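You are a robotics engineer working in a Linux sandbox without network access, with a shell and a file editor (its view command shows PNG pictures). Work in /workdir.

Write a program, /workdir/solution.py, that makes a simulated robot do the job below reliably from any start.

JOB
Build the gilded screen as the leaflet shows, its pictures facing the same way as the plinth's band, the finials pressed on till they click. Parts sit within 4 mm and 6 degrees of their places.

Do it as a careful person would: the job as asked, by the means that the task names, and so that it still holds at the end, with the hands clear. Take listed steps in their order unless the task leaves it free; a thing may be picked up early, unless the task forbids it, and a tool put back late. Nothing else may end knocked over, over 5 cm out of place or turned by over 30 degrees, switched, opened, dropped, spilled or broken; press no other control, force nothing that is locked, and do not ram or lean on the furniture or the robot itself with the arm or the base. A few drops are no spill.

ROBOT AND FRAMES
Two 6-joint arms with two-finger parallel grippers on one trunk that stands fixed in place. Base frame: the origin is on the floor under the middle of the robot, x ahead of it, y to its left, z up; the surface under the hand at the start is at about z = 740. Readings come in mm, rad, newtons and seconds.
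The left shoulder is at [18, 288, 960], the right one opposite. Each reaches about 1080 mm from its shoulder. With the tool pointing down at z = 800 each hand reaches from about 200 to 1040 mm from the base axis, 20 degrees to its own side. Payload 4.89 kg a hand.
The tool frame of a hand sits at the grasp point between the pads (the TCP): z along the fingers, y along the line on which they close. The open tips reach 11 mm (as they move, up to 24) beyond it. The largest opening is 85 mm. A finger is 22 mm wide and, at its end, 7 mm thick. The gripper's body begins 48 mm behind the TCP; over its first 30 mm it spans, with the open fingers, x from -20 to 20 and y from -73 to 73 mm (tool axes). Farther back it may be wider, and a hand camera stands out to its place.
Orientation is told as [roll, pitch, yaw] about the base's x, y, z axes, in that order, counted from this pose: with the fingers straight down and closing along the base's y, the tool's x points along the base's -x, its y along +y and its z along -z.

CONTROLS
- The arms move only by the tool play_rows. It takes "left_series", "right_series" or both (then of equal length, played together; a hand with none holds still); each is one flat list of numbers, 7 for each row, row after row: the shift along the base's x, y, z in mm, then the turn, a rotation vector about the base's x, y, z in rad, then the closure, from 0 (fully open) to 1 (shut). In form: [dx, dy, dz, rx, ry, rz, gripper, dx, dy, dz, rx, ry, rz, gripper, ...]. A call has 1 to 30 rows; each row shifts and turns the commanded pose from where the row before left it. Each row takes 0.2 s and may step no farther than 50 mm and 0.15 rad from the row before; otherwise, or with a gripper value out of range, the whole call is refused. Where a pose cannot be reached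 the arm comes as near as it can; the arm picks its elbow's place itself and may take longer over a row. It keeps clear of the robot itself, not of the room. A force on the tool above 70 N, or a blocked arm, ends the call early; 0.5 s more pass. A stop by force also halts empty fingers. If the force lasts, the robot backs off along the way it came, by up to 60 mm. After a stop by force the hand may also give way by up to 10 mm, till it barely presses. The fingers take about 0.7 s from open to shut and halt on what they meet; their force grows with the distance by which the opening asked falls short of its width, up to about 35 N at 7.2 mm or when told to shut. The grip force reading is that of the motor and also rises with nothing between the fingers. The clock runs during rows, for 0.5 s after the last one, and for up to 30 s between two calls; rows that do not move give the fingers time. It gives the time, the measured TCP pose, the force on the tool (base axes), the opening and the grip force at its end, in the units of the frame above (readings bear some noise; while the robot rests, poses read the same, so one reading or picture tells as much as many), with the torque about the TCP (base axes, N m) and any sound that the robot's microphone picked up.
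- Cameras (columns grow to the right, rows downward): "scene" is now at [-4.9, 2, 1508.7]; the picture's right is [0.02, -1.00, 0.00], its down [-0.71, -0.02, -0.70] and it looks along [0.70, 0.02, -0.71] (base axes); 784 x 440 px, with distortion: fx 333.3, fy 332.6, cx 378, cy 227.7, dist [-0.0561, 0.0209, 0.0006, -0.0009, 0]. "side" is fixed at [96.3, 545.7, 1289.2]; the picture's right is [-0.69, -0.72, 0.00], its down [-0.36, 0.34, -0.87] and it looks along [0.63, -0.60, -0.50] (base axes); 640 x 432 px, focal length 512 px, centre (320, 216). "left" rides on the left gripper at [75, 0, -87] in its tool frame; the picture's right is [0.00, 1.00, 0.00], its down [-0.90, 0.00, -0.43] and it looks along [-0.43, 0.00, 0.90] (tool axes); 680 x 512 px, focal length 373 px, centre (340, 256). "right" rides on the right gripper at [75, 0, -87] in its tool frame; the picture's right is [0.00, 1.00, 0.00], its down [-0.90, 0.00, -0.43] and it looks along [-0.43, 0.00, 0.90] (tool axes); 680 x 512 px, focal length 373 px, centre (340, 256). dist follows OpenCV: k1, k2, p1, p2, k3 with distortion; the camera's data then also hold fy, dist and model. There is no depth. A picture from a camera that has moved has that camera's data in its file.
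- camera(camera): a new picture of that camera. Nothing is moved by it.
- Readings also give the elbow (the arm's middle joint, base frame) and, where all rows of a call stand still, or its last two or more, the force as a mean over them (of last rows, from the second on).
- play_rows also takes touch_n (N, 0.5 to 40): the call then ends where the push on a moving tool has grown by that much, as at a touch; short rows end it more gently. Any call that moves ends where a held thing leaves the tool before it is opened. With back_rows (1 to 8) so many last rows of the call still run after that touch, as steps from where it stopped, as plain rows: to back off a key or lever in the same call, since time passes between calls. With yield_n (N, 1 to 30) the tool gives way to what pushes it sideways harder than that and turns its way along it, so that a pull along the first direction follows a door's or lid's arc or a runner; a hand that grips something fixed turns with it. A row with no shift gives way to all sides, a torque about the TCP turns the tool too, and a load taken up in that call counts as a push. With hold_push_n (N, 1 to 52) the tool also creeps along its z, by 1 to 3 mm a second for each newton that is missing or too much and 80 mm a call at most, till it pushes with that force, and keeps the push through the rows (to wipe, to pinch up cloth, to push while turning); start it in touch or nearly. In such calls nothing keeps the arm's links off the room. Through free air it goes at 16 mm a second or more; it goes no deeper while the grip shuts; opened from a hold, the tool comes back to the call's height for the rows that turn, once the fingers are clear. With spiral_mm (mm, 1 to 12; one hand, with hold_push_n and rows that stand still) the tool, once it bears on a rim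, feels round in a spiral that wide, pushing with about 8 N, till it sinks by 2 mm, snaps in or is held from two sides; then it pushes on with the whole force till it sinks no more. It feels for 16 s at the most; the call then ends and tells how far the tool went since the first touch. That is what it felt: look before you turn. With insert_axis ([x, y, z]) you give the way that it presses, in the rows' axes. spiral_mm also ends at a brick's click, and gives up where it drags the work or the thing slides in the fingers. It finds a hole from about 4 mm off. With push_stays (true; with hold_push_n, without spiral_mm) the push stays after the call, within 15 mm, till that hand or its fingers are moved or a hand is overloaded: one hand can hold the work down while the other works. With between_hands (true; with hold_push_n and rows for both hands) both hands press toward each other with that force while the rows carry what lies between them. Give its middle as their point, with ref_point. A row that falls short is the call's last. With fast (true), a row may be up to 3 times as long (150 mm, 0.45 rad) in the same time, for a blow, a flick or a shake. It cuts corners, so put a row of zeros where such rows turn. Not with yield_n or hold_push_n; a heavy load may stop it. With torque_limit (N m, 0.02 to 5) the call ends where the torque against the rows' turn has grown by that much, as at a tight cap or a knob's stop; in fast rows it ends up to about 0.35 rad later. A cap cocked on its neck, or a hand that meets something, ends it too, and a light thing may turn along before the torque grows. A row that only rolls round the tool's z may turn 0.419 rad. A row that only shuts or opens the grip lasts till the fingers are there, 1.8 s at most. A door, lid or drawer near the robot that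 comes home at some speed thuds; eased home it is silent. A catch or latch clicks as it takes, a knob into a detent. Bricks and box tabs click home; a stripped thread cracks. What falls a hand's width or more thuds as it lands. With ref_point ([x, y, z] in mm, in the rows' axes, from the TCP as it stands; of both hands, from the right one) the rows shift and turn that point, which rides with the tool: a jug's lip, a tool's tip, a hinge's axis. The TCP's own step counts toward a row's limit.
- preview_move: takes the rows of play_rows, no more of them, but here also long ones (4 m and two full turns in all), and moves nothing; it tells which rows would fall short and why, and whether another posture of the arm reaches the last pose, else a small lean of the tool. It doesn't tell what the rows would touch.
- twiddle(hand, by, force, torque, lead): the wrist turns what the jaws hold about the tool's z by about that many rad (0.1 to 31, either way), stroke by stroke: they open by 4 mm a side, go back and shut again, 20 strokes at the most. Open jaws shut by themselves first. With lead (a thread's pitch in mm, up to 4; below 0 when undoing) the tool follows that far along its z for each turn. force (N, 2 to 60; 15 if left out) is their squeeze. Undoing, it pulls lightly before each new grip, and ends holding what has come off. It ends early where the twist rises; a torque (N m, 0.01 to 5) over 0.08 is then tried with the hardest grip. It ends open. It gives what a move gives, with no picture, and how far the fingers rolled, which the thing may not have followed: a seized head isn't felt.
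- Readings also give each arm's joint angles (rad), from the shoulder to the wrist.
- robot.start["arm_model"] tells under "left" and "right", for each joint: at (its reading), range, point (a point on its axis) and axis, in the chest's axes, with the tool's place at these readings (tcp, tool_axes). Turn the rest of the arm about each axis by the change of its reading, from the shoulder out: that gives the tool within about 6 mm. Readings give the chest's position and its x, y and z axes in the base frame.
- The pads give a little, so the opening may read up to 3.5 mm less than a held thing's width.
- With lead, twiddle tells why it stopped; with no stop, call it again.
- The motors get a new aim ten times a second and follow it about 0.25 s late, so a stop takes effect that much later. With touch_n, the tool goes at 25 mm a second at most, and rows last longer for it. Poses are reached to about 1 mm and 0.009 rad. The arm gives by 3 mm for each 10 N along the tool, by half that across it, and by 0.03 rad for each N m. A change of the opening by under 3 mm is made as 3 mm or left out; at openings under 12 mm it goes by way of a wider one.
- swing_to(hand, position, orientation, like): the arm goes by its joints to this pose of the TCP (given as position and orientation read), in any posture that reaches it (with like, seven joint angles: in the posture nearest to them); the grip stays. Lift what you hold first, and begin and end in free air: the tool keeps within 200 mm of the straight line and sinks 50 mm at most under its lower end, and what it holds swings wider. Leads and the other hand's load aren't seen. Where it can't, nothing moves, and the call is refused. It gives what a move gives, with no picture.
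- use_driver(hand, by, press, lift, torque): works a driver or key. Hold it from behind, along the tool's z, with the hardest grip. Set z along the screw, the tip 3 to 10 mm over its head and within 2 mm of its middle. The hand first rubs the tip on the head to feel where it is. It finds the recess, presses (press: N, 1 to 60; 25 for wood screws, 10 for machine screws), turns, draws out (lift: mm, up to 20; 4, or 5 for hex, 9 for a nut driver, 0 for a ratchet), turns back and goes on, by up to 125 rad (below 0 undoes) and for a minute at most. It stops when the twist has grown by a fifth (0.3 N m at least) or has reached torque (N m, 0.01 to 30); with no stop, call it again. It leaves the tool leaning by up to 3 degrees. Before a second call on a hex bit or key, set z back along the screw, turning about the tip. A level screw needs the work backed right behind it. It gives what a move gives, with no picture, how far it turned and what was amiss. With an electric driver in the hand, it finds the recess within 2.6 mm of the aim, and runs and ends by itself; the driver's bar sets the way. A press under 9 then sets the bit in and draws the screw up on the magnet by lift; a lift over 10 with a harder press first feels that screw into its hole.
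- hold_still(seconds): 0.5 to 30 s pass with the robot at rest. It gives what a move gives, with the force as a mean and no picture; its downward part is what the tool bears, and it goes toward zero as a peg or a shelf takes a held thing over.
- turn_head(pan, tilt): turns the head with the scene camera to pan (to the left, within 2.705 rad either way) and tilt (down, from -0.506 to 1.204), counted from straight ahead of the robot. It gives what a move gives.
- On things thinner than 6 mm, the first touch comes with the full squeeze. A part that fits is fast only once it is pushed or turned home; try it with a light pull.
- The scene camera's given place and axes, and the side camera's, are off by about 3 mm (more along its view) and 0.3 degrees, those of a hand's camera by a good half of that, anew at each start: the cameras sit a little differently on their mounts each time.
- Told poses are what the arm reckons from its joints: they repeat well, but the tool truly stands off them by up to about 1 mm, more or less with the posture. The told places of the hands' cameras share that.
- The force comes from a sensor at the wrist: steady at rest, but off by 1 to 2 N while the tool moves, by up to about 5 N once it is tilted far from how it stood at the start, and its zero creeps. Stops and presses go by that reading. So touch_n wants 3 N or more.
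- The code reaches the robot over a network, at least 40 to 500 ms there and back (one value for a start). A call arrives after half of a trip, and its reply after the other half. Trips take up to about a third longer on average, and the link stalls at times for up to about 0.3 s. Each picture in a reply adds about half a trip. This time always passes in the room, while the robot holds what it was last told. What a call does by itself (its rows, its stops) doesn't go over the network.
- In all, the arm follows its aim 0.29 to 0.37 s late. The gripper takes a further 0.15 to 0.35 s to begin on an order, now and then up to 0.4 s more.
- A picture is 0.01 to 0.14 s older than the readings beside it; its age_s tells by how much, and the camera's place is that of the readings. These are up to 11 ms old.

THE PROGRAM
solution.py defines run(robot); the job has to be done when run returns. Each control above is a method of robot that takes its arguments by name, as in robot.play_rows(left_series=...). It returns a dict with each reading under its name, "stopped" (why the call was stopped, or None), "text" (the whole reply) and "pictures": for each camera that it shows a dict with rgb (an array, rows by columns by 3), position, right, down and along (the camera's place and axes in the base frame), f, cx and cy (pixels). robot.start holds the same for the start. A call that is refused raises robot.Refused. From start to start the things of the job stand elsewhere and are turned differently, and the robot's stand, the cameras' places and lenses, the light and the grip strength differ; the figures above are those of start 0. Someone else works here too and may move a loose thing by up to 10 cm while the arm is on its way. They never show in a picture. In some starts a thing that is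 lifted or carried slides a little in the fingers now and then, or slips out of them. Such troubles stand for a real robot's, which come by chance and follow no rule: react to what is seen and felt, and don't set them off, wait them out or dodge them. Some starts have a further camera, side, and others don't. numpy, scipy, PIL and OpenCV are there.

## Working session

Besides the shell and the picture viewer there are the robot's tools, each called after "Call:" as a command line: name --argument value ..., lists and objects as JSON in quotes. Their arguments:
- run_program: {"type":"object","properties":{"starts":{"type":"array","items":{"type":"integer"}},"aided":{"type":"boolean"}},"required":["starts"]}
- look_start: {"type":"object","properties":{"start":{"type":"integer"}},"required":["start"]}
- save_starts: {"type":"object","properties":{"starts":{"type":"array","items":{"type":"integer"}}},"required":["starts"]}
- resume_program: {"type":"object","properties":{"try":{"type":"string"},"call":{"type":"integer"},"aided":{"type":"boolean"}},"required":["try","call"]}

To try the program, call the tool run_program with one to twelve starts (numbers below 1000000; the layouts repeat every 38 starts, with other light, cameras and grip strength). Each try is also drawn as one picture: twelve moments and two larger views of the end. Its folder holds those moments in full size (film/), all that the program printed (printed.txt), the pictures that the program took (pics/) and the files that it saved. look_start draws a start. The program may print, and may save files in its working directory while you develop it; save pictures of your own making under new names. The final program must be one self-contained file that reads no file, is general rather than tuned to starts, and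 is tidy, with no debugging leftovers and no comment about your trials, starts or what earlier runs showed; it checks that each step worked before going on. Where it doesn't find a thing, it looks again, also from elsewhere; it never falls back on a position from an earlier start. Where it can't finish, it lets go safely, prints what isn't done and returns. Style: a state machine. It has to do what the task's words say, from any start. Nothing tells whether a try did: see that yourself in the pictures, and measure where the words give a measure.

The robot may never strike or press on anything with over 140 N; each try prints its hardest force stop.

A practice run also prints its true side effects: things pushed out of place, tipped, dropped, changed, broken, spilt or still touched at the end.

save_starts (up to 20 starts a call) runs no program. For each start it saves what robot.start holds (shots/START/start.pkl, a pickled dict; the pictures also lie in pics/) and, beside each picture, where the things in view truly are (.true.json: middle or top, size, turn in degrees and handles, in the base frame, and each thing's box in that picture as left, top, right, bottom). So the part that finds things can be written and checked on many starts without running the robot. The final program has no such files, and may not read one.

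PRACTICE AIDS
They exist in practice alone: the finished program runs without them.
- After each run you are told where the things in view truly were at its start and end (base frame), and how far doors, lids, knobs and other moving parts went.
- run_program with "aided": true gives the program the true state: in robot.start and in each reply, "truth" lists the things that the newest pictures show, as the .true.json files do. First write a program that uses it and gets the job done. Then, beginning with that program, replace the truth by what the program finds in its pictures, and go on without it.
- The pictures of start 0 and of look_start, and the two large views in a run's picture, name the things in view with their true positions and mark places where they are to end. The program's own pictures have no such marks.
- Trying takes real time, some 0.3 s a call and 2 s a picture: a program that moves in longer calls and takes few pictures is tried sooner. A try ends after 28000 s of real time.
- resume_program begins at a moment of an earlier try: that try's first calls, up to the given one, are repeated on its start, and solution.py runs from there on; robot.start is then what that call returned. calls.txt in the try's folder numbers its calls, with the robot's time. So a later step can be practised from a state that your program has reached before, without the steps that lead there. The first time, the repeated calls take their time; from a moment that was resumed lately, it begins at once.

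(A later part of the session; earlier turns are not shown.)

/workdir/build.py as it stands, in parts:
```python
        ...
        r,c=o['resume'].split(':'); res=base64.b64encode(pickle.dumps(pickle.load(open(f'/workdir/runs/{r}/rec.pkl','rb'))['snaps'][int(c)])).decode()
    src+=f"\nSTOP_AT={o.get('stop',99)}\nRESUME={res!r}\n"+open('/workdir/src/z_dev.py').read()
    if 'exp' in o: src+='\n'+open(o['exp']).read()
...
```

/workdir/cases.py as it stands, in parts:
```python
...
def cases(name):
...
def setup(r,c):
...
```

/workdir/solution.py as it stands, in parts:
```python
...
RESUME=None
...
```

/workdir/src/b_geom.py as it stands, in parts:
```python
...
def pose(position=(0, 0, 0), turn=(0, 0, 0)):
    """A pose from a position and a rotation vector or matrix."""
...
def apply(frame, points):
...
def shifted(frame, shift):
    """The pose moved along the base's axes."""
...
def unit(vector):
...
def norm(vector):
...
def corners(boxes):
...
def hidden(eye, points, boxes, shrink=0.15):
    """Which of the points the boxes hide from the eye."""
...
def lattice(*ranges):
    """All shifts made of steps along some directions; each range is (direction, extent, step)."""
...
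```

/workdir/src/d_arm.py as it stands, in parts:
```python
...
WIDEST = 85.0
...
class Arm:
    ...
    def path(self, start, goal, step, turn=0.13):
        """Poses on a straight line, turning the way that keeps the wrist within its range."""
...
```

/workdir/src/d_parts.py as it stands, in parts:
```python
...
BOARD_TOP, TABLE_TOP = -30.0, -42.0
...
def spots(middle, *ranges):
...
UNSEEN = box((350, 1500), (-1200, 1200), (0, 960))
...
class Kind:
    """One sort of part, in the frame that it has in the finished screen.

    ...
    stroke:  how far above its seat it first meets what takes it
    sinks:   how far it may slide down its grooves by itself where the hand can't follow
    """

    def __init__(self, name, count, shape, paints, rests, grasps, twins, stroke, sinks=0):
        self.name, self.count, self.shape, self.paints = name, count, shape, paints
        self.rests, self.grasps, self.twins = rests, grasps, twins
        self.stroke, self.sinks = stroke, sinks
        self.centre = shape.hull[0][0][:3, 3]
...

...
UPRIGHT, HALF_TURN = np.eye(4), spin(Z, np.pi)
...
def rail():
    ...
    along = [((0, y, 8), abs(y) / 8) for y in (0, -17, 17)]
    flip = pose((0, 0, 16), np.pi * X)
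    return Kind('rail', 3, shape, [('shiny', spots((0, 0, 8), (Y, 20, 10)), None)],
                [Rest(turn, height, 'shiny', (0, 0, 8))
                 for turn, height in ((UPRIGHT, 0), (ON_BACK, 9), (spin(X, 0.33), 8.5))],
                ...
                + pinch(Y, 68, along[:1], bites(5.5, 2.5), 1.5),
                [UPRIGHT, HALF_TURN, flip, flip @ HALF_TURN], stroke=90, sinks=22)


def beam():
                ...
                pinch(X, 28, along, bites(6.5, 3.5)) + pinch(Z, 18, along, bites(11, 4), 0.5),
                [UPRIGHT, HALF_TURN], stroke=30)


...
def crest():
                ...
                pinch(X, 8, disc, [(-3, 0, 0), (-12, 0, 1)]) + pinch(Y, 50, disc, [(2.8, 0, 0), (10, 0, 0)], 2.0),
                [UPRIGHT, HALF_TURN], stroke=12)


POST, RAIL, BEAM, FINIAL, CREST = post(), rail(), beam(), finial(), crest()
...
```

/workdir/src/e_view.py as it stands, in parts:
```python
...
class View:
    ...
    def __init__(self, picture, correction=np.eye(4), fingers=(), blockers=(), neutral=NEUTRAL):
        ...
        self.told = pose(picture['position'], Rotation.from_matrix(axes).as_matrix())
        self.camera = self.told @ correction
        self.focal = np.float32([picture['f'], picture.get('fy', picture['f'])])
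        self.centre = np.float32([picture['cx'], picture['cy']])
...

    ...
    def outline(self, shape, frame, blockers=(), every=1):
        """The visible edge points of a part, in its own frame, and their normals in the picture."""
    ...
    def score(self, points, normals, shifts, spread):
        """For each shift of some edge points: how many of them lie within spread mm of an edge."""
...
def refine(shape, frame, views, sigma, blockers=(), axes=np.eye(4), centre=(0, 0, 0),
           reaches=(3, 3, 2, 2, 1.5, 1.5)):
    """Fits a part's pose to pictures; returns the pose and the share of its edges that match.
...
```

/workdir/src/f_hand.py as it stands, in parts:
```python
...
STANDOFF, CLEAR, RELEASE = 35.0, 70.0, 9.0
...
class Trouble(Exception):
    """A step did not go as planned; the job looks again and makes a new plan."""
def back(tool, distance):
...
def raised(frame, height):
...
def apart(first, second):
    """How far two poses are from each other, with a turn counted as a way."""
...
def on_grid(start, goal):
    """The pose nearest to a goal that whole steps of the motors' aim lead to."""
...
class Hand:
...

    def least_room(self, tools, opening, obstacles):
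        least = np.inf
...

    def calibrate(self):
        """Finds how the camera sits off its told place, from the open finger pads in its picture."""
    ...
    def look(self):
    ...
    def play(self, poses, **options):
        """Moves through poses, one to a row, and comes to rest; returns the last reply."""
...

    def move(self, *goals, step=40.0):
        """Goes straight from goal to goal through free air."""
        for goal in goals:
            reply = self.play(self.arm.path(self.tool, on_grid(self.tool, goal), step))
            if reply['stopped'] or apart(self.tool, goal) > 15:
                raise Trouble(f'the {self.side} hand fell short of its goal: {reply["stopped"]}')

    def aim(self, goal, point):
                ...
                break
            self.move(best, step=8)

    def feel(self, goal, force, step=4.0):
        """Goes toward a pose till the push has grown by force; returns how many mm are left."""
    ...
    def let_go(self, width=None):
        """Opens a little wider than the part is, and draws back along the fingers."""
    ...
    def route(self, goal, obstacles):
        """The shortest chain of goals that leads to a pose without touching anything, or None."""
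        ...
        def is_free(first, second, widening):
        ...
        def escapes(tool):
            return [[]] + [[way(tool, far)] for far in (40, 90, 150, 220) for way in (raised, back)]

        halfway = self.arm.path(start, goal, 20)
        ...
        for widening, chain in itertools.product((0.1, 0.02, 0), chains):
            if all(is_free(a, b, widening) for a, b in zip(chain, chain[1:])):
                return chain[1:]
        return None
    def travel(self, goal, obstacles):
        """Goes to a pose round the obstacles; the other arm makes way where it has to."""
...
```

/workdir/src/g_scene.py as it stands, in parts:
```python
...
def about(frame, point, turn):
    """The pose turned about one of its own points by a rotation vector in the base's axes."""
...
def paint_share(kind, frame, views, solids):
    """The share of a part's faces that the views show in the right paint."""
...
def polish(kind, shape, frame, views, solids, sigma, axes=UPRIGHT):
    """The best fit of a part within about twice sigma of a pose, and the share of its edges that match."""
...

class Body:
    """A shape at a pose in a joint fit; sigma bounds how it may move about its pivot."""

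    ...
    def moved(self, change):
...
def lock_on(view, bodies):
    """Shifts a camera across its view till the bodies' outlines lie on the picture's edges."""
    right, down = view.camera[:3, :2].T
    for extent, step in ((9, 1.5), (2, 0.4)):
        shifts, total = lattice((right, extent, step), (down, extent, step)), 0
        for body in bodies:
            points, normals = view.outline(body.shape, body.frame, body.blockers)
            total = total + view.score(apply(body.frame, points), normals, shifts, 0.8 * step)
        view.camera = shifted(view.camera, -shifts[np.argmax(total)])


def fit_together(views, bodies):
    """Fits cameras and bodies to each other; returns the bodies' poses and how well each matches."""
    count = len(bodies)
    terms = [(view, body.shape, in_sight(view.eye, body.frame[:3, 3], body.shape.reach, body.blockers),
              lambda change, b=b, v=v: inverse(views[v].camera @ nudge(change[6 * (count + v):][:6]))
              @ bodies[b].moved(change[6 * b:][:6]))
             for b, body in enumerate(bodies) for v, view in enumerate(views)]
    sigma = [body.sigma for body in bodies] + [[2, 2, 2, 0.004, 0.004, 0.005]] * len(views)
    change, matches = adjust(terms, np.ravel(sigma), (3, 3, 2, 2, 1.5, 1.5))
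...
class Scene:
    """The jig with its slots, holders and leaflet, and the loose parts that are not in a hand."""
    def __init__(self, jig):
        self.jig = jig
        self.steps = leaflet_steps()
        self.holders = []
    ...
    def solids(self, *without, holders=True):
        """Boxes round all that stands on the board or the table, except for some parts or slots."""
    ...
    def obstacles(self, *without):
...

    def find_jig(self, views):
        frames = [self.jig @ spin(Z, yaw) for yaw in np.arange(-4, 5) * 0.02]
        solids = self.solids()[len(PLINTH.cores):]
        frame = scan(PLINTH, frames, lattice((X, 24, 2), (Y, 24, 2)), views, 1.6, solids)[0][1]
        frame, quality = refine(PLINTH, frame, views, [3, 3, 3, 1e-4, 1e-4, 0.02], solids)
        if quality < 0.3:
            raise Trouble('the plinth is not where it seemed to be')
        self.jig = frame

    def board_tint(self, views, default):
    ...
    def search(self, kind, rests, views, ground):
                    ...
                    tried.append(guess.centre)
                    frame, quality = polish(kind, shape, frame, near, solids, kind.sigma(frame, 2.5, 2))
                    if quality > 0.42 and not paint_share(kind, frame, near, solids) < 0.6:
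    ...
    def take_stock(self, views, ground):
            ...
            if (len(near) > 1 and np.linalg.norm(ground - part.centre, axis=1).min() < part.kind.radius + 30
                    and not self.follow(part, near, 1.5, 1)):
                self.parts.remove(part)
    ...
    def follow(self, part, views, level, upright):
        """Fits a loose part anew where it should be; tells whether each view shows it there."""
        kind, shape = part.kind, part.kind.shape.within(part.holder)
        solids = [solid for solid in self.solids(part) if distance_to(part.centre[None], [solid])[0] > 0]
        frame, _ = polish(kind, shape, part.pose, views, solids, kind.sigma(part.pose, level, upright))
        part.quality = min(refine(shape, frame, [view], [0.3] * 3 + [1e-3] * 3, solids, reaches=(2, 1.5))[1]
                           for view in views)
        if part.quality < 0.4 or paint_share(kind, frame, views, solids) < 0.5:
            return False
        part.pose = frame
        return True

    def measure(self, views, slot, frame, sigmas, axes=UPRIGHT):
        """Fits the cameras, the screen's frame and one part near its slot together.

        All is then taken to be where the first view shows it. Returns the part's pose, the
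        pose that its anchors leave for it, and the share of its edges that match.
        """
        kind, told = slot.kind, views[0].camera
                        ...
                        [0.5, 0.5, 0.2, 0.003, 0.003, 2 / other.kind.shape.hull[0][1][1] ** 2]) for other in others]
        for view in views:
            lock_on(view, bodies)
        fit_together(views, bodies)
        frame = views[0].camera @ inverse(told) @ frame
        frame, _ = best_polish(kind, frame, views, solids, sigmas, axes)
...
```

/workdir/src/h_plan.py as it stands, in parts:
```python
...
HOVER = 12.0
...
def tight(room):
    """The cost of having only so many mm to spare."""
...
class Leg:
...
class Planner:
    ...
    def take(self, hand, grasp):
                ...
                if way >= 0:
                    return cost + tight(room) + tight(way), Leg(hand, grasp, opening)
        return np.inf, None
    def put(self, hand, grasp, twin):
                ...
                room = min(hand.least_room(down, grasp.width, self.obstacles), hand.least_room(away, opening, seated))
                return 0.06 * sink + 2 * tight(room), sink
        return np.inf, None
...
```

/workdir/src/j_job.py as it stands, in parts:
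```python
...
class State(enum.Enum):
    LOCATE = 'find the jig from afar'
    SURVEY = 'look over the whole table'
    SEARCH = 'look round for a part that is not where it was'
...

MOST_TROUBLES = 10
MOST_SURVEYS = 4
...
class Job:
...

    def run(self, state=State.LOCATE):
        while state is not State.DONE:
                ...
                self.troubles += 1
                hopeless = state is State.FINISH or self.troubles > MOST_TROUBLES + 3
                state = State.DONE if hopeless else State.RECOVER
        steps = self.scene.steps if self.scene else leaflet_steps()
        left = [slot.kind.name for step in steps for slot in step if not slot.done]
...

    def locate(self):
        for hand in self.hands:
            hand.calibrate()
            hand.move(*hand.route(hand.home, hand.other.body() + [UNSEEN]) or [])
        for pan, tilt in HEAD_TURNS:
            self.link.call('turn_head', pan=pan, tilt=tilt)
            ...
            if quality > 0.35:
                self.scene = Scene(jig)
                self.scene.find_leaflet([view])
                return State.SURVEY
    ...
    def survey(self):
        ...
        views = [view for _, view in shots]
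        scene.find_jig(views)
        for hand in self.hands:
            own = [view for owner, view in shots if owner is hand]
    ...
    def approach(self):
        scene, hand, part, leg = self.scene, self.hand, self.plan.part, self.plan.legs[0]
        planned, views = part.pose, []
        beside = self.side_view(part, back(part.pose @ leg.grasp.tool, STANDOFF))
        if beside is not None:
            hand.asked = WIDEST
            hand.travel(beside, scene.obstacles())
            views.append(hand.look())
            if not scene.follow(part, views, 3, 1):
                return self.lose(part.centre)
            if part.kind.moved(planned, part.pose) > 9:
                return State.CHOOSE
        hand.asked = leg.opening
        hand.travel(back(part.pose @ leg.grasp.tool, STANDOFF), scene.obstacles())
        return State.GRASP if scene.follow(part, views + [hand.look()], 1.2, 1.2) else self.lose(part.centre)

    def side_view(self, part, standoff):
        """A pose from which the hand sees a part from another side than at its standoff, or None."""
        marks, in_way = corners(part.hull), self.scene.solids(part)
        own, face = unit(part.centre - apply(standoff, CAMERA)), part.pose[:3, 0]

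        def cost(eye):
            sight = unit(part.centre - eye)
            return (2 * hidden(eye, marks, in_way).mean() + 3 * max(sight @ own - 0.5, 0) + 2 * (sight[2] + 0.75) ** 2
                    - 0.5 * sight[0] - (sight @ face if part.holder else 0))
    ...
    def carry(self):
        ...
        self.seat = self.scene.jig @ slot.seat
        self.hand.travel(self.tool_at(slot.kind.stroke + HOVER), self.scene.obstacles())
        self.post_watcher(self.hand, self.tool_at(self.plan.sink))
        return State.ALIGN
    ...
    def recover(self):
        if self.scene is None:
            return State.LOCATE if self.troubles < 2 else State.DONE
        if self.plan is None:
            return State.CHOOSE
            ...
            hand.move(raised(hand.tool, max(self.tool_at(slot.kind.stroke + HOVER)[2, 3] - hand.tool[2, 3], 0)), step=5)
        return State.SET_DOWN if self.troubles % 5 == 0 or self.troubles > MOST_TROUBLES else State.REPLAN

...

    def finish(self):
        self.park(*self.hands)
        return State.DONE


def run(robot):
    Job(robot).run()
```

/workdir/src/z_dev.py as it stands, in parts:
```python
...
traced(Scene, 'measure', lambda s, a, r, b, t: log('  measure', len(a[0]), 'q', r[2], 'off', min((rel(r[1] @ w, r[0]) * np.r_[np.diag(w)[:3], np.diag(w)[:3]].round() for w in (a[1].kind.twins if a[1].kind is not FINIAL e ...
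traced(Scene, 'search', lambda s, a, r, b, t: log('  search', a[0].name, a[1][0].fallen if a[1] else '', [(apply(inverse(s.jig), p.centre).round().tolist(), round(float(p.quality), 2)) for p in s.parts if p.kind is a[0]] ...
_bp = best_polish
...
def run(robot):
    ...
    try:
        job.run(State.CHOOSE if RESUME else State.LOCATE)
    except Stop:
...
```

View /workdir/v/a.png

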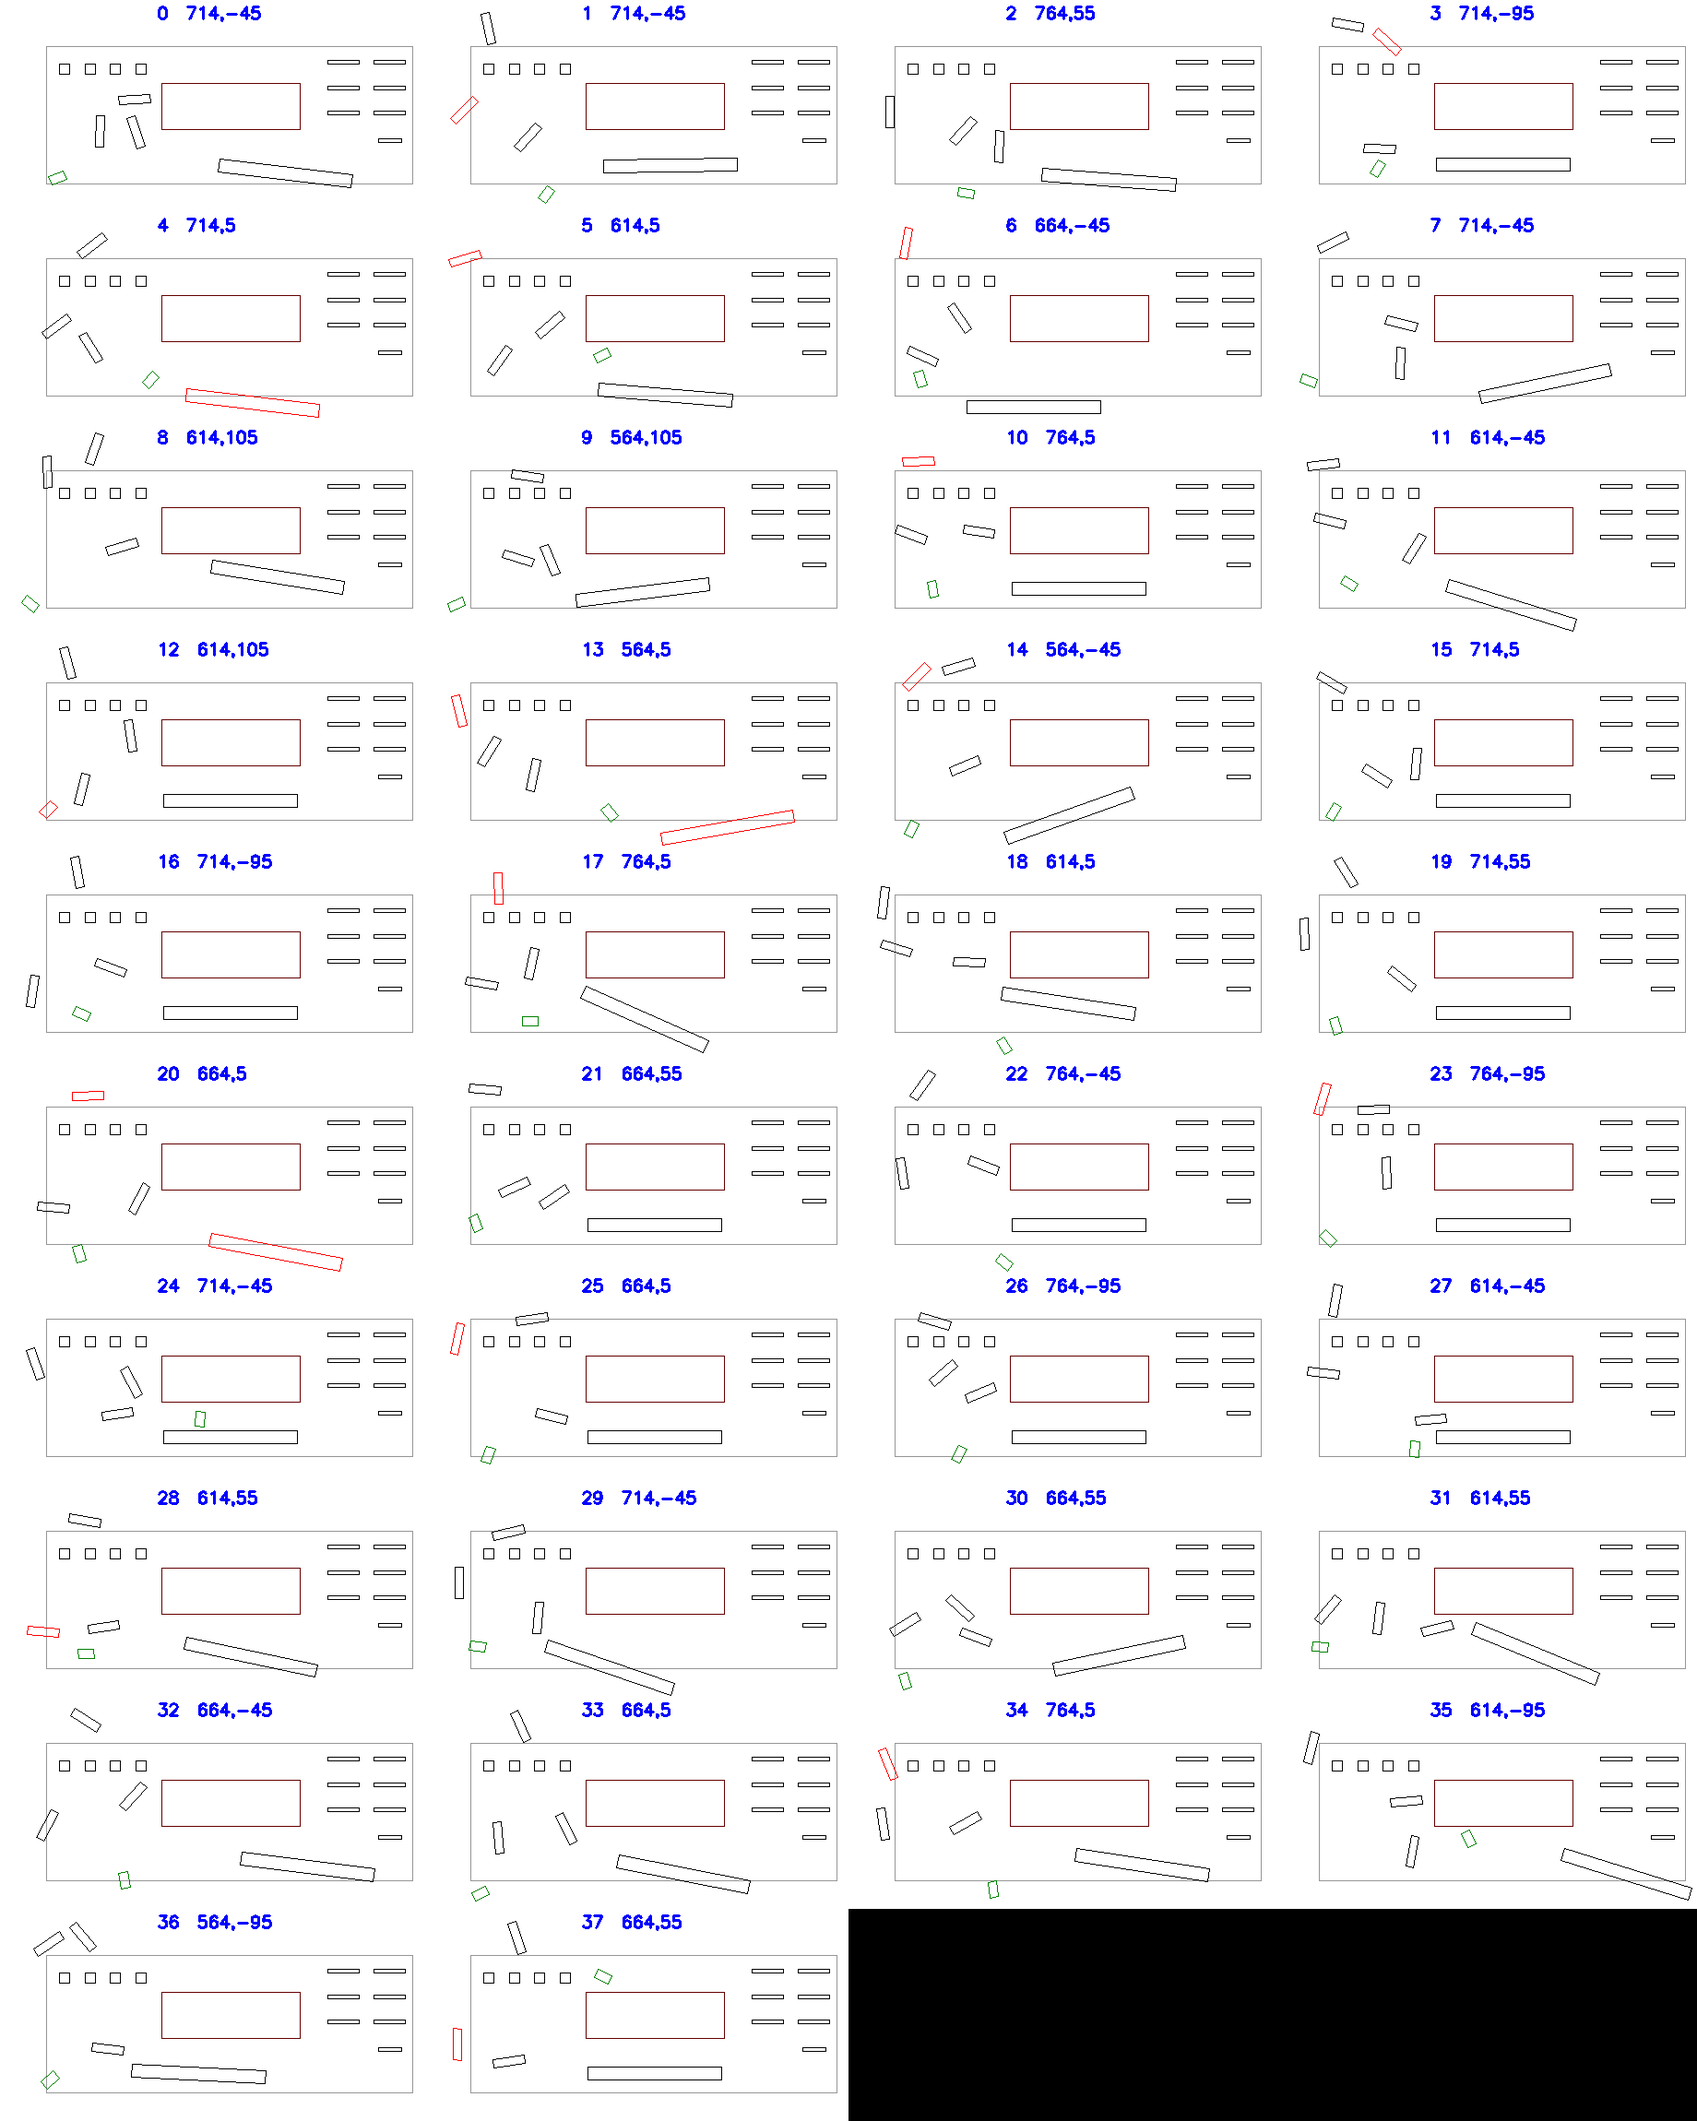

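```bash
cd /workdir && cp -r src src_v2 && cat > e1.py <<'E'
from sub import sub
# ---- parts
sub('d_parts.py',
'''    sinks:   how far it may slide down its grooves by itself where the hand can't follow
''','''    sinks:   how far it may slide down its grooves by itself where the hand can't follow
    peek:    how far in front of its slot it is first held, since it hides the slot from its hand
''',
'stroke, sinks=0):\n        self.name','stroke, sinks=0, peek=0):\n        self.name',
'self.stroke, self.sinks = stroke, sinks','self.stroke, self.sinks, self.peek = stroke, sinks, peek',
'''    flip = pose((0, 0, 16), np.pi * X)
    return Kind('rail', 3, shape, [('shiny', spots((0, 0, 8), (Y, 20, 10)), None)],
''','''    return Kind('rail', 3, shape, [('shiny', spots((x, 0, 8), (Y, 20, 10)), None) for x in (-6.5, 6.5)],
''',
'[UPRIGHT, HALF_TURN, flip, flip @ HALF_TURN], stroke=90','[UPRIGHT, HALF_TURN], stroke=90',
'[UPRIGHT, HALF_TURN], stroke=30)','[UPRIGHT, HALF_TURN], stroke=30, peek=45)',
'[UPRIGHT, HALF_TURN], stroke=12)','[UPRIGHT, HALF_TURN], stroke=12, peek=30)')
# ---- view
sub('e_view.py','        self.camera = self.told @ correction\n','        self.camera, self.doubt = self.told @ correction, np.array([2, 2, 2, 0.004, 0.004, 0.005])\n')
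# ---- hand
sub('f_hand.py',
'''    def move(self, *goals, step=40.0):
        """Goes straight from goal to goal through free air."""
        for goal in goals:
            reply = self.play(self.arm.path(self.tool, on_grid(self.tool, goal), step))
''','''    def move(self, *goals, step=40.0, **options):
        """Goes straight from goal to goal through free air."""
        for goal in goals:
            reply = self.play(self.arm.path(self.tool, on_grid(self.tool, goal), step), **options)
''',
'self.move(best, step=8)','self.move(best, step=4, touch_n=8)',
'''            return [[]] + [[way(tool, far)] for far in (40, 90, 150, 220) for way in (raised, back)]
''','''            inward = unit((self.arm.base - tool[:3, 3]) * (1, 1, 0))
            ways = (Z, -tool[:3, 2], unit(Z + inward), unit(Z - X))
            return [[]] + [[shifted(tool, far * way)] for far in (40, 90, 150, 220) for way in ways]
''',
'''            if all(is_free(a, b, widening) for a, b in zip(chain, chain[1:])):
''','''            legs = list(zip(chain, chain[1:]))
            if all(is_free(*leg, widening) for leg in legs[-1:] + legs[:-1]):
''',
'''    def least_room(self''','''    def stretch(self, tool):
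        """The cost of a pose near the end of the arm's reach; it has to be reached from above, too."""
        spare = self.arm.spare(raised(tool, 30))
        return 1.5 * max(1 - spare / 30, 0) if spare >= 0 else np.inf

    def least_room(self''')
# ---- scene
sub('g_scene.py',
'''class Body:
''','''def fit_resting(kind, shape, frame, views, solids, level, upright):
    """Fits a part that rests somewhere, taking it to be level unless a lean matches clearly better."""
    sigma, up = kind.sigma(frame, level, upright), max(frame[:3, :3].T, key=lambda axis: abs(axis[2]))
    tilt = np.cross(up, Z) * np.sign(up[2])
    flat, quality = frame, -1
    if kind is not FINIAL and norm(tilt) < 0.2:
        flat, quality = polish(kind, shape, about(frame, kind.centre, tilt), views, solids,
                               sigma * (1, 1, 1, 0.03, 0.03, 1))
    leaning, match = polish(kind, shape, frame, views, solids, sigma)
    return (leaning, match) if match > quality + 0.08 else (flat, quality)


class Body:
''',
'''    """Shifts a camera across its view till the bodies' outlines lie on the picture's edges."""
    right, down = view.camera[:3, :2].T
    for extent, step in ((9, 1.5), (2, 0.4)):
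        shifts, total = lattice((right, extent, step), (down, extent, step)), 0
        for body in bodies:
            points, normals = view.outline(body.shape, body.frame, body.blockers)
            total = total + view.score(apply(body.frame, points), normals, shifts, 0.8 * step)
        view.camera = shifted(view.camera, -shifts[np.argmax(total)])
''','''    """Shifts a camera across its view till the bodies' outlines lie on the picture's edges.

    Tells whether the picture shows enough of them for that; if not, the camera stays.
    """
    right, down = view.camera[:3, :2].T
    shifts, total = lattice((right, 9, 0.75), (down, 9, 0.75)), 0
    for body in bodies:
        points, normals = view.outline(body.shape, body.frame, body.blockers)
        total = total + view.score(apply(body.frame, points), normals, shifts, 0.6)
    best = shifts[total.argmax()]
    locked = total.max() > total[np.linalg.norm(shifts - best, axis=1) > 3].max() + 15
    if locked:
        view.camera = shifted(view.camera, -best)
    return locked
''',
'[body.sigma for body in bodies] + [[2, 2, 2, 0.004, 0.004, 0.005]] * len(views)','[body.sigma for body in bodies] + [view.doubt for view in views]',
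'''        self.jig = jig
        self.steps''','''        self.jig, self.seen_from = jig, UPRIGHT
        self.steps''',
'''    def find_jig(self, views):
''','''    def find_jig(self, views):
        """Fits the plinth to pictures from nearby; tells whether they show it."""
''',
'''        if quality < 0.3:
            raise Trouble('the plinth is not where it seemed to be')
        self.jig = frame
''','''        if quality > 0.3:
            self.jig = frame
        return quality > 0.3
''',
'frame, quality = polish(kind, shape, frame, near, solids, kind.sigma(frame, 2.5, 2))','frame, quality = fit_resting(kind, shape, frame, near, solids, 2.5, 2)',
'''        frame, _ = polish(kind, shape, part.pose, views, solids, kind.sigma(part.pose, level, upright))
        part.quality = min(refine(shape, frame, [view], [0.3] * 3 + [1e-3] * 3, solids, reaches=(2, 1.5))[1]
                           for view in views)
        if part.quality < 0.4 or paint_share(kind, frame, views, solids) < 0.5:
            return False
        part.pose = frame
        return True
''','''        fits = []
        for scale in (1, 2.5):
            frame, _ = fit_resting(kind, shape, part.pose, views, solids, scale * level, upright)
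            frames, matches = zip(*(refine(shape, frame, [view], [0.7] * 3 + [1e-3] * 3, solids, reaches=(3, 2, 1.5))
                                    for view in views))
            fits.append((min(matches), frames[-1]))
            if min(matches) > 0.5:
                break
        part.quality, frame = max(fits, key=lambda fit: fit[0])
        if part.quality < (0.62 if paint_share(kind, frame, views, solids) < 0.5 else 0.38):
            return False
        part.pose = frame
        return True
''',
'''        """Fits a loose part anew where it should be; tells whether each view shows it there."""''',
'''        """Fits a loose part anew, as the last view has it; tells whether each view shows it there."""''',
'and not self.follow(part, near, 1.5, 1)):','and not self.follow(part, near[::-1], 1.5, 1)):',
'''        for view in views:
            lock_on(view, bodies)
        fit_together(views, bodies)
''','''        if lock_on(views[0], bodies):
            self.seen_from = told
        elif apart(told, self.seen_from) < 100:
            views[0].doubt *= 0.15
        views = views[:1] + [view for view in views[1:] if lock_on(view, bodies)]
        fit_together(views, bodies)
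''',
'''        All is then taken to be where the first view shows it. Returns the part's pose, the
        pose that its anchors leave for it, and the share of its edges that match.
''','''        All is then taken to be where the first view shows it; where that one doesn't show the
        screen, it goes by what its camera last saw. Returns the part's pose, the pose that its
        anchors leave for it, and the share of its edges that match.
''')
# ---- plan
sub('h_plan.py',
'return cost + tight(room) + tight(way), Leg(hand, grasp, opening)','cost += hand.stretch(back(tool, STANDOFF))\n                    return cost + tight(room) + tight(way), Leg(hand, grasp, opening)',
'return 0.06 * sink + 2 * tight(room), sink','return 0.06 * sink + 2 * tight(room) + hand.stretch(raised(tool, top)), sink')
# ---- job
sub('j_job.py',
"    LOCATE = 'find the jig from afar'\n","    PREPARE = 'calibrate the hand cameras and clear the view'\n    LOCATE = 'find the jig from afar'\n",
'MOST_TROUBLES = 10','MOST_TROUBLES = 14',
'def run(self, state=State.LOCATE):','def run(self, state=State.PREPARE):',
'''                hopeless = state is State.FINISH or self.troubles > MOST_TROUBLES + 3
                state = State.DONE if hopeless else State.RECOVER
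''','''                if state is State.FINISH:
                    break
                state = State.FINISH if self.troubles > MOST_TROUBLES + 3 else State.RECOVER
''',
'''    def locate(self):
        for hand in self.hands:
            hand.calibrate()
            hand.move(*hand.route(hand.home, hand.other.body() + [UNSEEN]) or [])
        for pan''','''    def prepare(self):
        for hand in self.hands:
            hand.calibrate()
            hand.move(*hand.route(hand.home, hand.other.body() + [UNSEEN]) or [])
        return State.LOCATE

    def locate(self):
        for pan''',
'''                self.scene = Scene(jig)
''','''                self.scene = self.scene or Scene(jig)
                self.scene.jig = jig
''',
'''        scene.find_jig(views)
''','''        if not scene.find_jig(views):
            return State.LOCATE if self.surveys < MOST_SURVEYS else State.FINISH
''',
'''        scene, hand, part, leg = self.scene, self.hand, self.plan.part, self.plan.legs[0]
        planned, views = part.pose, []
        beside = self.side_view(part, back(part.pose @ leg.grasp.tool, STANDOFF))
        if beside is not None:
            hand.asked = WIDEST
            hand.travel(beside, scene.obstacles())
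            views.append(hand.look())
            if not scene.follow(part, views, 3, 1):
                return self.lose(part.centre)
            if part.kind.moved(planned, part.pose) > 9:
                return State.CHOOSE
        hand.asked = leg.opening
        hand.travel(back(part.pose @ leg.grasp.tool, STANDOFF), scene.obstacles())
        return State.GRASP if scene.follow(part, views + [hand.look()], 1.2, 1.2) else self.lose(part.centre)
''','''        scene, hand, part, legs = self.scene, self.hand, self.plan.part, self.plan.legs
        grasp, planned, views = legs[0].grasp, part.pose, []
        for close in (False, True):
            standoff = back(part.pose @ grasp.tool, STANDOFF)
            tool = standoff if close else self.side_view(part, standoff)
            if tool is None:
                continue
            hand.asked = legs[0].opening if close else WIDEST
            hand.travel(tool, scene.obstacles())
            views.append(hand.look())
            if not scene.follow(part, views, 1.2 if len(views) > 1 else 3, 1.2):
                return self.lose(part.centre)
            if part.kind.moved(planned, part.pose) > 3:
                cost, leg = Planner(self.hands, scene, part, self.plan.slot).take(hand, grasp)
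                if cost == np.inf:
                    self.troubles += 1
                    return State.CHOOSE
                legs[0] = leg
        hand.asked = legs[0].opening
        return State.GRASP
''',
'''        marks, in_way = corners(part.hull), self.scene.solids(part)
''','''        marks, in_way = apply(part.pose, part.kind.shape.points[::10]), self.scene.solids(part)
''',
'return (2 * hidden(eye, marks, in_way).mean() + 3','return (4 * hidden(eye, marks, in_way).mean() + 3',
'''        self.hand.travel(self.tool_at(slot.kind.stroke + HOVER), self.scene.obstacles())
''','''        above = self.tool_at(slot.kind.stroke + HOVER)
        self.hand.travel(shifted(above, -slot.kind.peek * self.seat[:3, 0]), self.scene.obstacles())
''',
'''            return State.LOCATE if self.troubles < 2 else State.DONE
''','''            return State.LOCATE if self.troubles < 3 else State.DONE
''',
'self.troubles % 5 == 0','self.troubles % 3 == 0',
'''    def finish(self):
''','''    def finish(self):
        for hand in self.hands:
            if hand.part:
                hand.feel(raised(hand.tool, self.scene.jig[2, 3] + TABLE_TOP - hand.tool[2, 3]), 4)
                hand.let_go()
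''')
sub('z_dev.py','State.CHOOSE if RESUME else State.LOCATE','State.CHOOSE if RESUME else State.PREPARE',
"traced(Scene, 'search'","""_lo = lock_on
def lock_on(v, b):
    c = v.camera; r = _lo(v, b)
    if not r or norm((v.camera - c)[:3, 3]) > 3.5: log('  lock', r, (v.camera - c)[:3, 3])
    return r
traced(Scene, 'search'""")
E
python e1.py && python build.py dev && cat t24.py
```

```text
from rp import *
from t9 import truth
import cProfile,pstats
NM={'grooved post':'post','short green panel':'green panel','gilded rail':'rail','top beam':'beam','sun crest':'crest','acorn finial':'finial'}
MID={'post':70,'crest':20,'finial':17.5}
def setup(name):
    r=Run(name); s=int(r.dir.split('start')[1])%38; j=r.job(1); st=r.R['start']; first=min(r.R['snaps'])
    snap=r.R['snaps'][first]; V=[]; S=[]
    for n in r.files:
        if 2<n<=first:
            side=list(r.rep[n-1][1]['pictures'])[0]; v=r.view(n)
            if side=='scene': S=[v]; continue
            i=int(side=='right'); v.camera=v.told@snap['hands'][i][0]; v.neutral=snap['hands'][i][1]; V.append(v)
    sc=Scene(refine(PLINTH,snap['jig'],V,[3,3,3,1e-4,1e-4,.02])[0]); sc.leaflet=snap['leaflet']
    return r,s,sc,V
def survey(name):
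    r,s,sc,V=setup(name); g=sc.ground(); T=truth(s); out=f'{s} n{len(V)}:'
    for k in KINDS:
        t=time.time(); sc.search(k,[x for x in k.rests if not x.fallen],V,g); ch=[p for p in sc.parts if p.kind is k]; tr=np.array([t['centre'] for t in T if NM.get(t['name'],t['name'])==k.name]+[[0,0,0]])
        d=[np.linalg.norm(tr-apply(p.pose,(0,0,MID.get(k.name,k.centre[2]))),axis=1).min() for p in ch]
        out+=f" {k.name[:2]}{'' if len(ch)==k.count else '!%d'%len(ch)} q{100*min([p.quality for p in ch]+[1]):.0f} d{(min if k is FINIAL else max)(d or [0]):.1f} {time.time()-t:.0f}s|"
    pickle.dump((sc.jig,sc.leaflet,sc.holders,[(p.kind.name,p.pose) for p in sc.parts]),open(f'v/found{s}.pkl','wb'))
    import resource
    return out+f' {resource.getrusage(0).ru_maxrss//1024}MB'
if __name__=='__main__':
    if sys.argv[1]=='prof':
        cProfile.run('print(survey(sys.argv[2]))','v/prof'); pstats.Stats('v/prof').sort_stats('tottime').print_stats(12)
    else:
        from multiprocessing import Pool
        cv2.setNumThreads(1)
        for o in Pool(2).imap(survey,sys.argv[1:]): print(o)
```

```bash
cd /workdir && OMP_NUM_THREADS=1 python t24.py 015_start3 015_start4 015_start25 006_start1 006_start10 006_start13 006_start2 006_start20 006_start37 006_start5 006_start6 006_start7
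```

```text
3 n16: po q67 d1.0 6s| gr q56 d0.9 2s| li q47 d1.0 1s| st q59 d0.6 1s| ol q61 d0.5 3s| cr q60 d0.8 4s| be q75 d0.7 6s| ra q67 d1.6 9s| fi q74 d1.5 4s| 308MB
4 n16: po q54 d1.2 6s| gr q71 d1.7 2s| li q54 d2.4 1s| st q65 d1.8 1s| ol q68 d2.0 3s| cr q70 d1.4 3s| be q78 d0.6 5s| ra q64 d1.1 9s| fi q59 d5.2 4s| 307MB
25 n16: po q47 d1.8 7s| gr q72 d0.6 2s| li q55 d1.2 1s| st q61 d1.2 1s| ol q72 d1.1 3s| cr q69 d0.5 3s| be q59 d1.6 5s| ra q60 d2.5 8s| fi q54 d9.0 2s| 307MBmultiprocessing.pool.RemoteTraceback: 
"""
Traceback (most recent call last):
  File "/workdir/t24.py", line 17, in survey
    r,s,sc,V=setup(name); g=sc.ground(); T=truth(s); out=f'{s} n{len(V)}:'
             ~~~~~^^^^^^
  File "/workdir/t24.py", line 7, in setup
    r=Run(name); s=int(r.dir.split('start')[1])%38; j=r.job(1); st=r.R['start']; first=min(r.R['snaps'])
  File "/workdir/rp.py", line 8, in __init__
    s.R=pickle.load(open(s.dir+'/rec.pkl','rb')); s.rep=s.R['replies']
                    ~~~~^^^^^^^^^^^^^^^^^^^^^^^
FileNotFoundError: [Errno 2] No such file or directory: '/workdir/runs/006_start1/rec.pkl'
"""

The above exception was the direct cause of the following exception:

Traceback (most recent call last):
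  File "/workdir/t24.py", line 31, in <module>
    for o in Pool(2).imap(survey,sys.argv[1:]): print(o)
             ~~~~~~~~~~~~^^^^^^^^^^^^^^^^^^^^^
FileNotFoundError: [Errno 2] No such file or directory: '/workdir/runs/006_start1/rec.pkl'
```

```bash
cd /workdir && cat > t39.py <<'E'
from cases import *
import z_dev_log
E
cat > t39.py <<'E'
from cases import *
import rp as RP
for name in sys.argv[1:]:
    r,cs=cases(name); n=0
    for c in cs:
        if c[2][0] not in (BEAM,CREST): continue
        n+=1
        if n>7 and c[2][0] is BEAM and c[0]=='ALIGN': continue
        s,a,tw=setup(r,c); del RP.LOG[:]
        s.measure(*a); print(name[4:],c[0][:2],c[2][0].name[:5],c[1][0],' '.join(RP.LOG))
E
(OMP_NUM_THREADS=1 python t39.py 015_start4 & OMP_NUM_THREADS=1 python t39.py 015_start25 015_start3 > v/o2.txt; wait; cat v/o2.txt) | cut -c1-200
```

```text
start4 AL beam 456   measure 2 q 0.87 off [1.6 -2.6 43.3 -0.5 -1.1 0.4] moved [2.0 -1.5 0.6 -0.2 -1.0 0.1] anchor [-0.1 -0.0] jig [715.7 4.7 782.2 0.1] 1s
start4 AL beam 461   measure 2 q 0.88 off [0.2 6.8 34.3 -0.4 0.6 0.2] moved [2.0 -1.4 0.4 -0.3 -1.0 0.0] anchor [-0.1 -0.0] jig [715.5 4.6 782.2 0.0] 1s
start4 AL beam 466   measure 2 q 0.88 off [0.3 -0.1 33.9 0.2 1.1 0.4] moved [2.0 -1.6 0.2 -0.2 -1.0 -0.0] anchor [-0.1 0.0] jig [715.3 4.8 782.2 -0.2] 1s
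start4 AL beam 471   measure 2 q 0.88 off [-0.9 5.9 34.6 0.2 0.7 -0.3] moved [-1.9 1.2 0.2 0.3 0.9 -0.0] anchor [-0.1 0.0] jig [715.5 4.9 782.2 -0.0] 1s
start4 AL beam 475   measure 2 q 0.88 off [-0.6 -0.6 40.2 -0.3 0.2 -0.3] moved [-2.4 1.3 0.2 0.2 0.9 -0.0] anchor [0.1 -0.0] jig [715.7 4.9 782.2 -0.0] 1s
start4 AL beam 480   measure 2 q 0.89 off [-0.5 -0.1 34.0 0.6 0.3 -0.3] moved [-2.4 1.3 0.4 0.2 1.1 -0.0] anchor [0.2 0.0] jig [715.7 5.0 782.2 -0.0] 1s
start4 AL beam 484   measure 2 q 0.86 off [-0.6 0.7 43.1 0.1 0.6 -0.3] moved [-2.1 1.5 0.3 0.2 0.9 -0.0] anchor [0.3 0.0] jig [715.5 4.9 782.2 -0.0] 1s
start4 CH beam 510   measure 2 q 0.81 off [0.3 0.3 0.3 0.0 0.0 0.1] moved [-1.9 0.1 -0.2 -0.0 -0.0 -0.0] anchor [0.0 0.0] jig [716.0 4.9 782.2 0.0] 1s
start4 AL crest 640   measure 2 q 0.7 off [1.3 0.7 24.6 0.3 -0.1 0.2] moved [-0.4 -2.2 1.8 -0.5 -0.4 0.4] anchor [-0.0 0.2] jig [714.2 5.9 782.2 0.1] 1s
start4 AL crest 644   measure 2 q 0.72 off [1.0 -0.1 16.5 -0.3 -0.9 0.3] moved [-1.5 -2.0 1.5 -0.4 0.4 1.0] anchor [-0.1 0.3] jig [714.5 5.7 782.2 0.2] 1s
start4 CH crest 650   measure 2 q 0.7 off [-0.2 -0.1 0.3 0.2 -0.2 -1.0] moved [0.1 -0.4 1.5 -0.2 0.2 -0.5] anchor [-0.0 0.3] jig [714.3 5.4 782.2 0.3] 1s
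start25 AL beam 496   measure 2 q 0.86 off [-0.9 -1.2 40.4 4.8 0.8 -0.6] moved [0.3 0.2 -2.8 4.9 0.7 -0.5] anchor [-0.0 -0.0] jig [665.3 6.5 782.0 0.3] 1s
start25 AL beam 500   measure 2 q 0.85 off [1.2 0.6 43.7 -0.2 -0.3 0.0] moved [0.2 0.7 -3.1 5.0 0.7 -0.4] anchor [0.1 -0.0] jig [664.6 6.8 782.0 0.3] 1s
start25 AL beam 505   measure 2 q 0.86 off [-0.6 6.0 34.5 0.4 0.7 0.5] moved [0.2 0.0 -2.2 5.0 0.7 -0.4] anchor [0.1 0.1] jig [665.2 6.4 782.0 0.2] 1s
start25 AL beam 508   measure 2 q 0.86 off [0.6 5.2 32.7 0.9 0.7 0.1] moved [0.2 -0.1 -2.8 4.8 0.7 -0.4] anchor [-0.0 0.0] jig [665.2 6.4 782.0 0.2] 1s
start25 AL beam 512   measure 2 q 0.85 off [0.5 7.9 34.6 0.3 0.7 0.1] moved [0.5 0.3 -2.7 4.9 0.7 -0.3] anchor [0.1 -0.0] jig [665.3 6.6 782.0 0.2] 2s
start25 AL beam 517   measure 2 q 0.86 off [-0.0 10.0 33.6 0.3 -0.9 0.2] moved [0.2 0.7 -2.7 4.8 0.6 -0.3] anchor [-0.1 0.1] jig [665.3 6.8 782.0 0.3] 1s
start25 AL beam 522   measure 2 q 0.82 off [-0.6 13.5 30.2 0.3 0.3 0.3] moved [0.3 -0.9 -2.8 4.5 0.3 -0.0] anchor [0.2 0.2] jig [664.9 6.9 782.0 0.3] 1s
start3 AL beam 620   measure 2 q 0.82 off [-1.1 -1.1 42.4 -0.0 0.3 -0.1] moved [1.3 -0.2 -0.5 0.0 -0.3 -0.0] anchor [0.0 0.0] jig [713.9 -93.6 781.6 0.1] 1s
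start3 AL beam 625   measure 2 q 0.74 off [0.0 -4.0 34.0 -0.3 0.1 -0.1] moved [1.4 1.4 -0.4 0.0 -0.3 0.0] anchor [-0.0 -0.0] jig [713.9 -95.0 781.6 0.1] 1s
start3 AL beam 632   measure 2 q 0.81 off [-0.3 -5.0 42.5 -0.1 -0.2 -0.2] moved [1.2 0.1 -0.1 0.1 -0.1 -0.1] anchor [0.1 0.0] jig [713.9 -93.8 781.6 0.1] 1s
start3 AL beam 635   measure 2 q 0.83 off [-0.2 -4.0 34.9 -0.6 -0.5 -0.2] moved [1.6 0.1 -0.5 0.1 -0.2 0.0] anchor [0.1 0.0] jig [713.9 -94.0 781.6 0.1] 1s
start3 AL beam 639   measure 2 q 0.82 off [0.8 -7.8 35.1 0.4 0.5 -0.2] moved [1.3 0.1 -0.4 0.1 -0.2 -0.1] anchor [0.1 0.0] jig [713.9 -93.9 781.6 0.1] 1s
start3 AL beam 642   measure 2 q 0.85 off [0.2 -9.1 33.6 -0.6 -1.0 -0.2] moved [1.6 -0.4 -0.1 0.1 -0.2 -0.1] anchor [0.0 0.0] jig [713.7 -93.7 781.6 0.1] 1s
start3 AL beam 646   measure 2 q 0.81 off [-0.1 -0.1 42.6 -0.1 -0.0 -0.2] moved [1.2 -0.3 -0.1 0.1 -0.2 -0.1] anchor [-0.1 0.0] jig [714.0 -93.8 781.6 0.2] 1s
```

```bash
cd /workdir && python build.py dev && df -h /workdir | tail -1 && du -sh runs
```

```text
/dev/vda        252G  2.7G   79G   4% /
981M	runs
```

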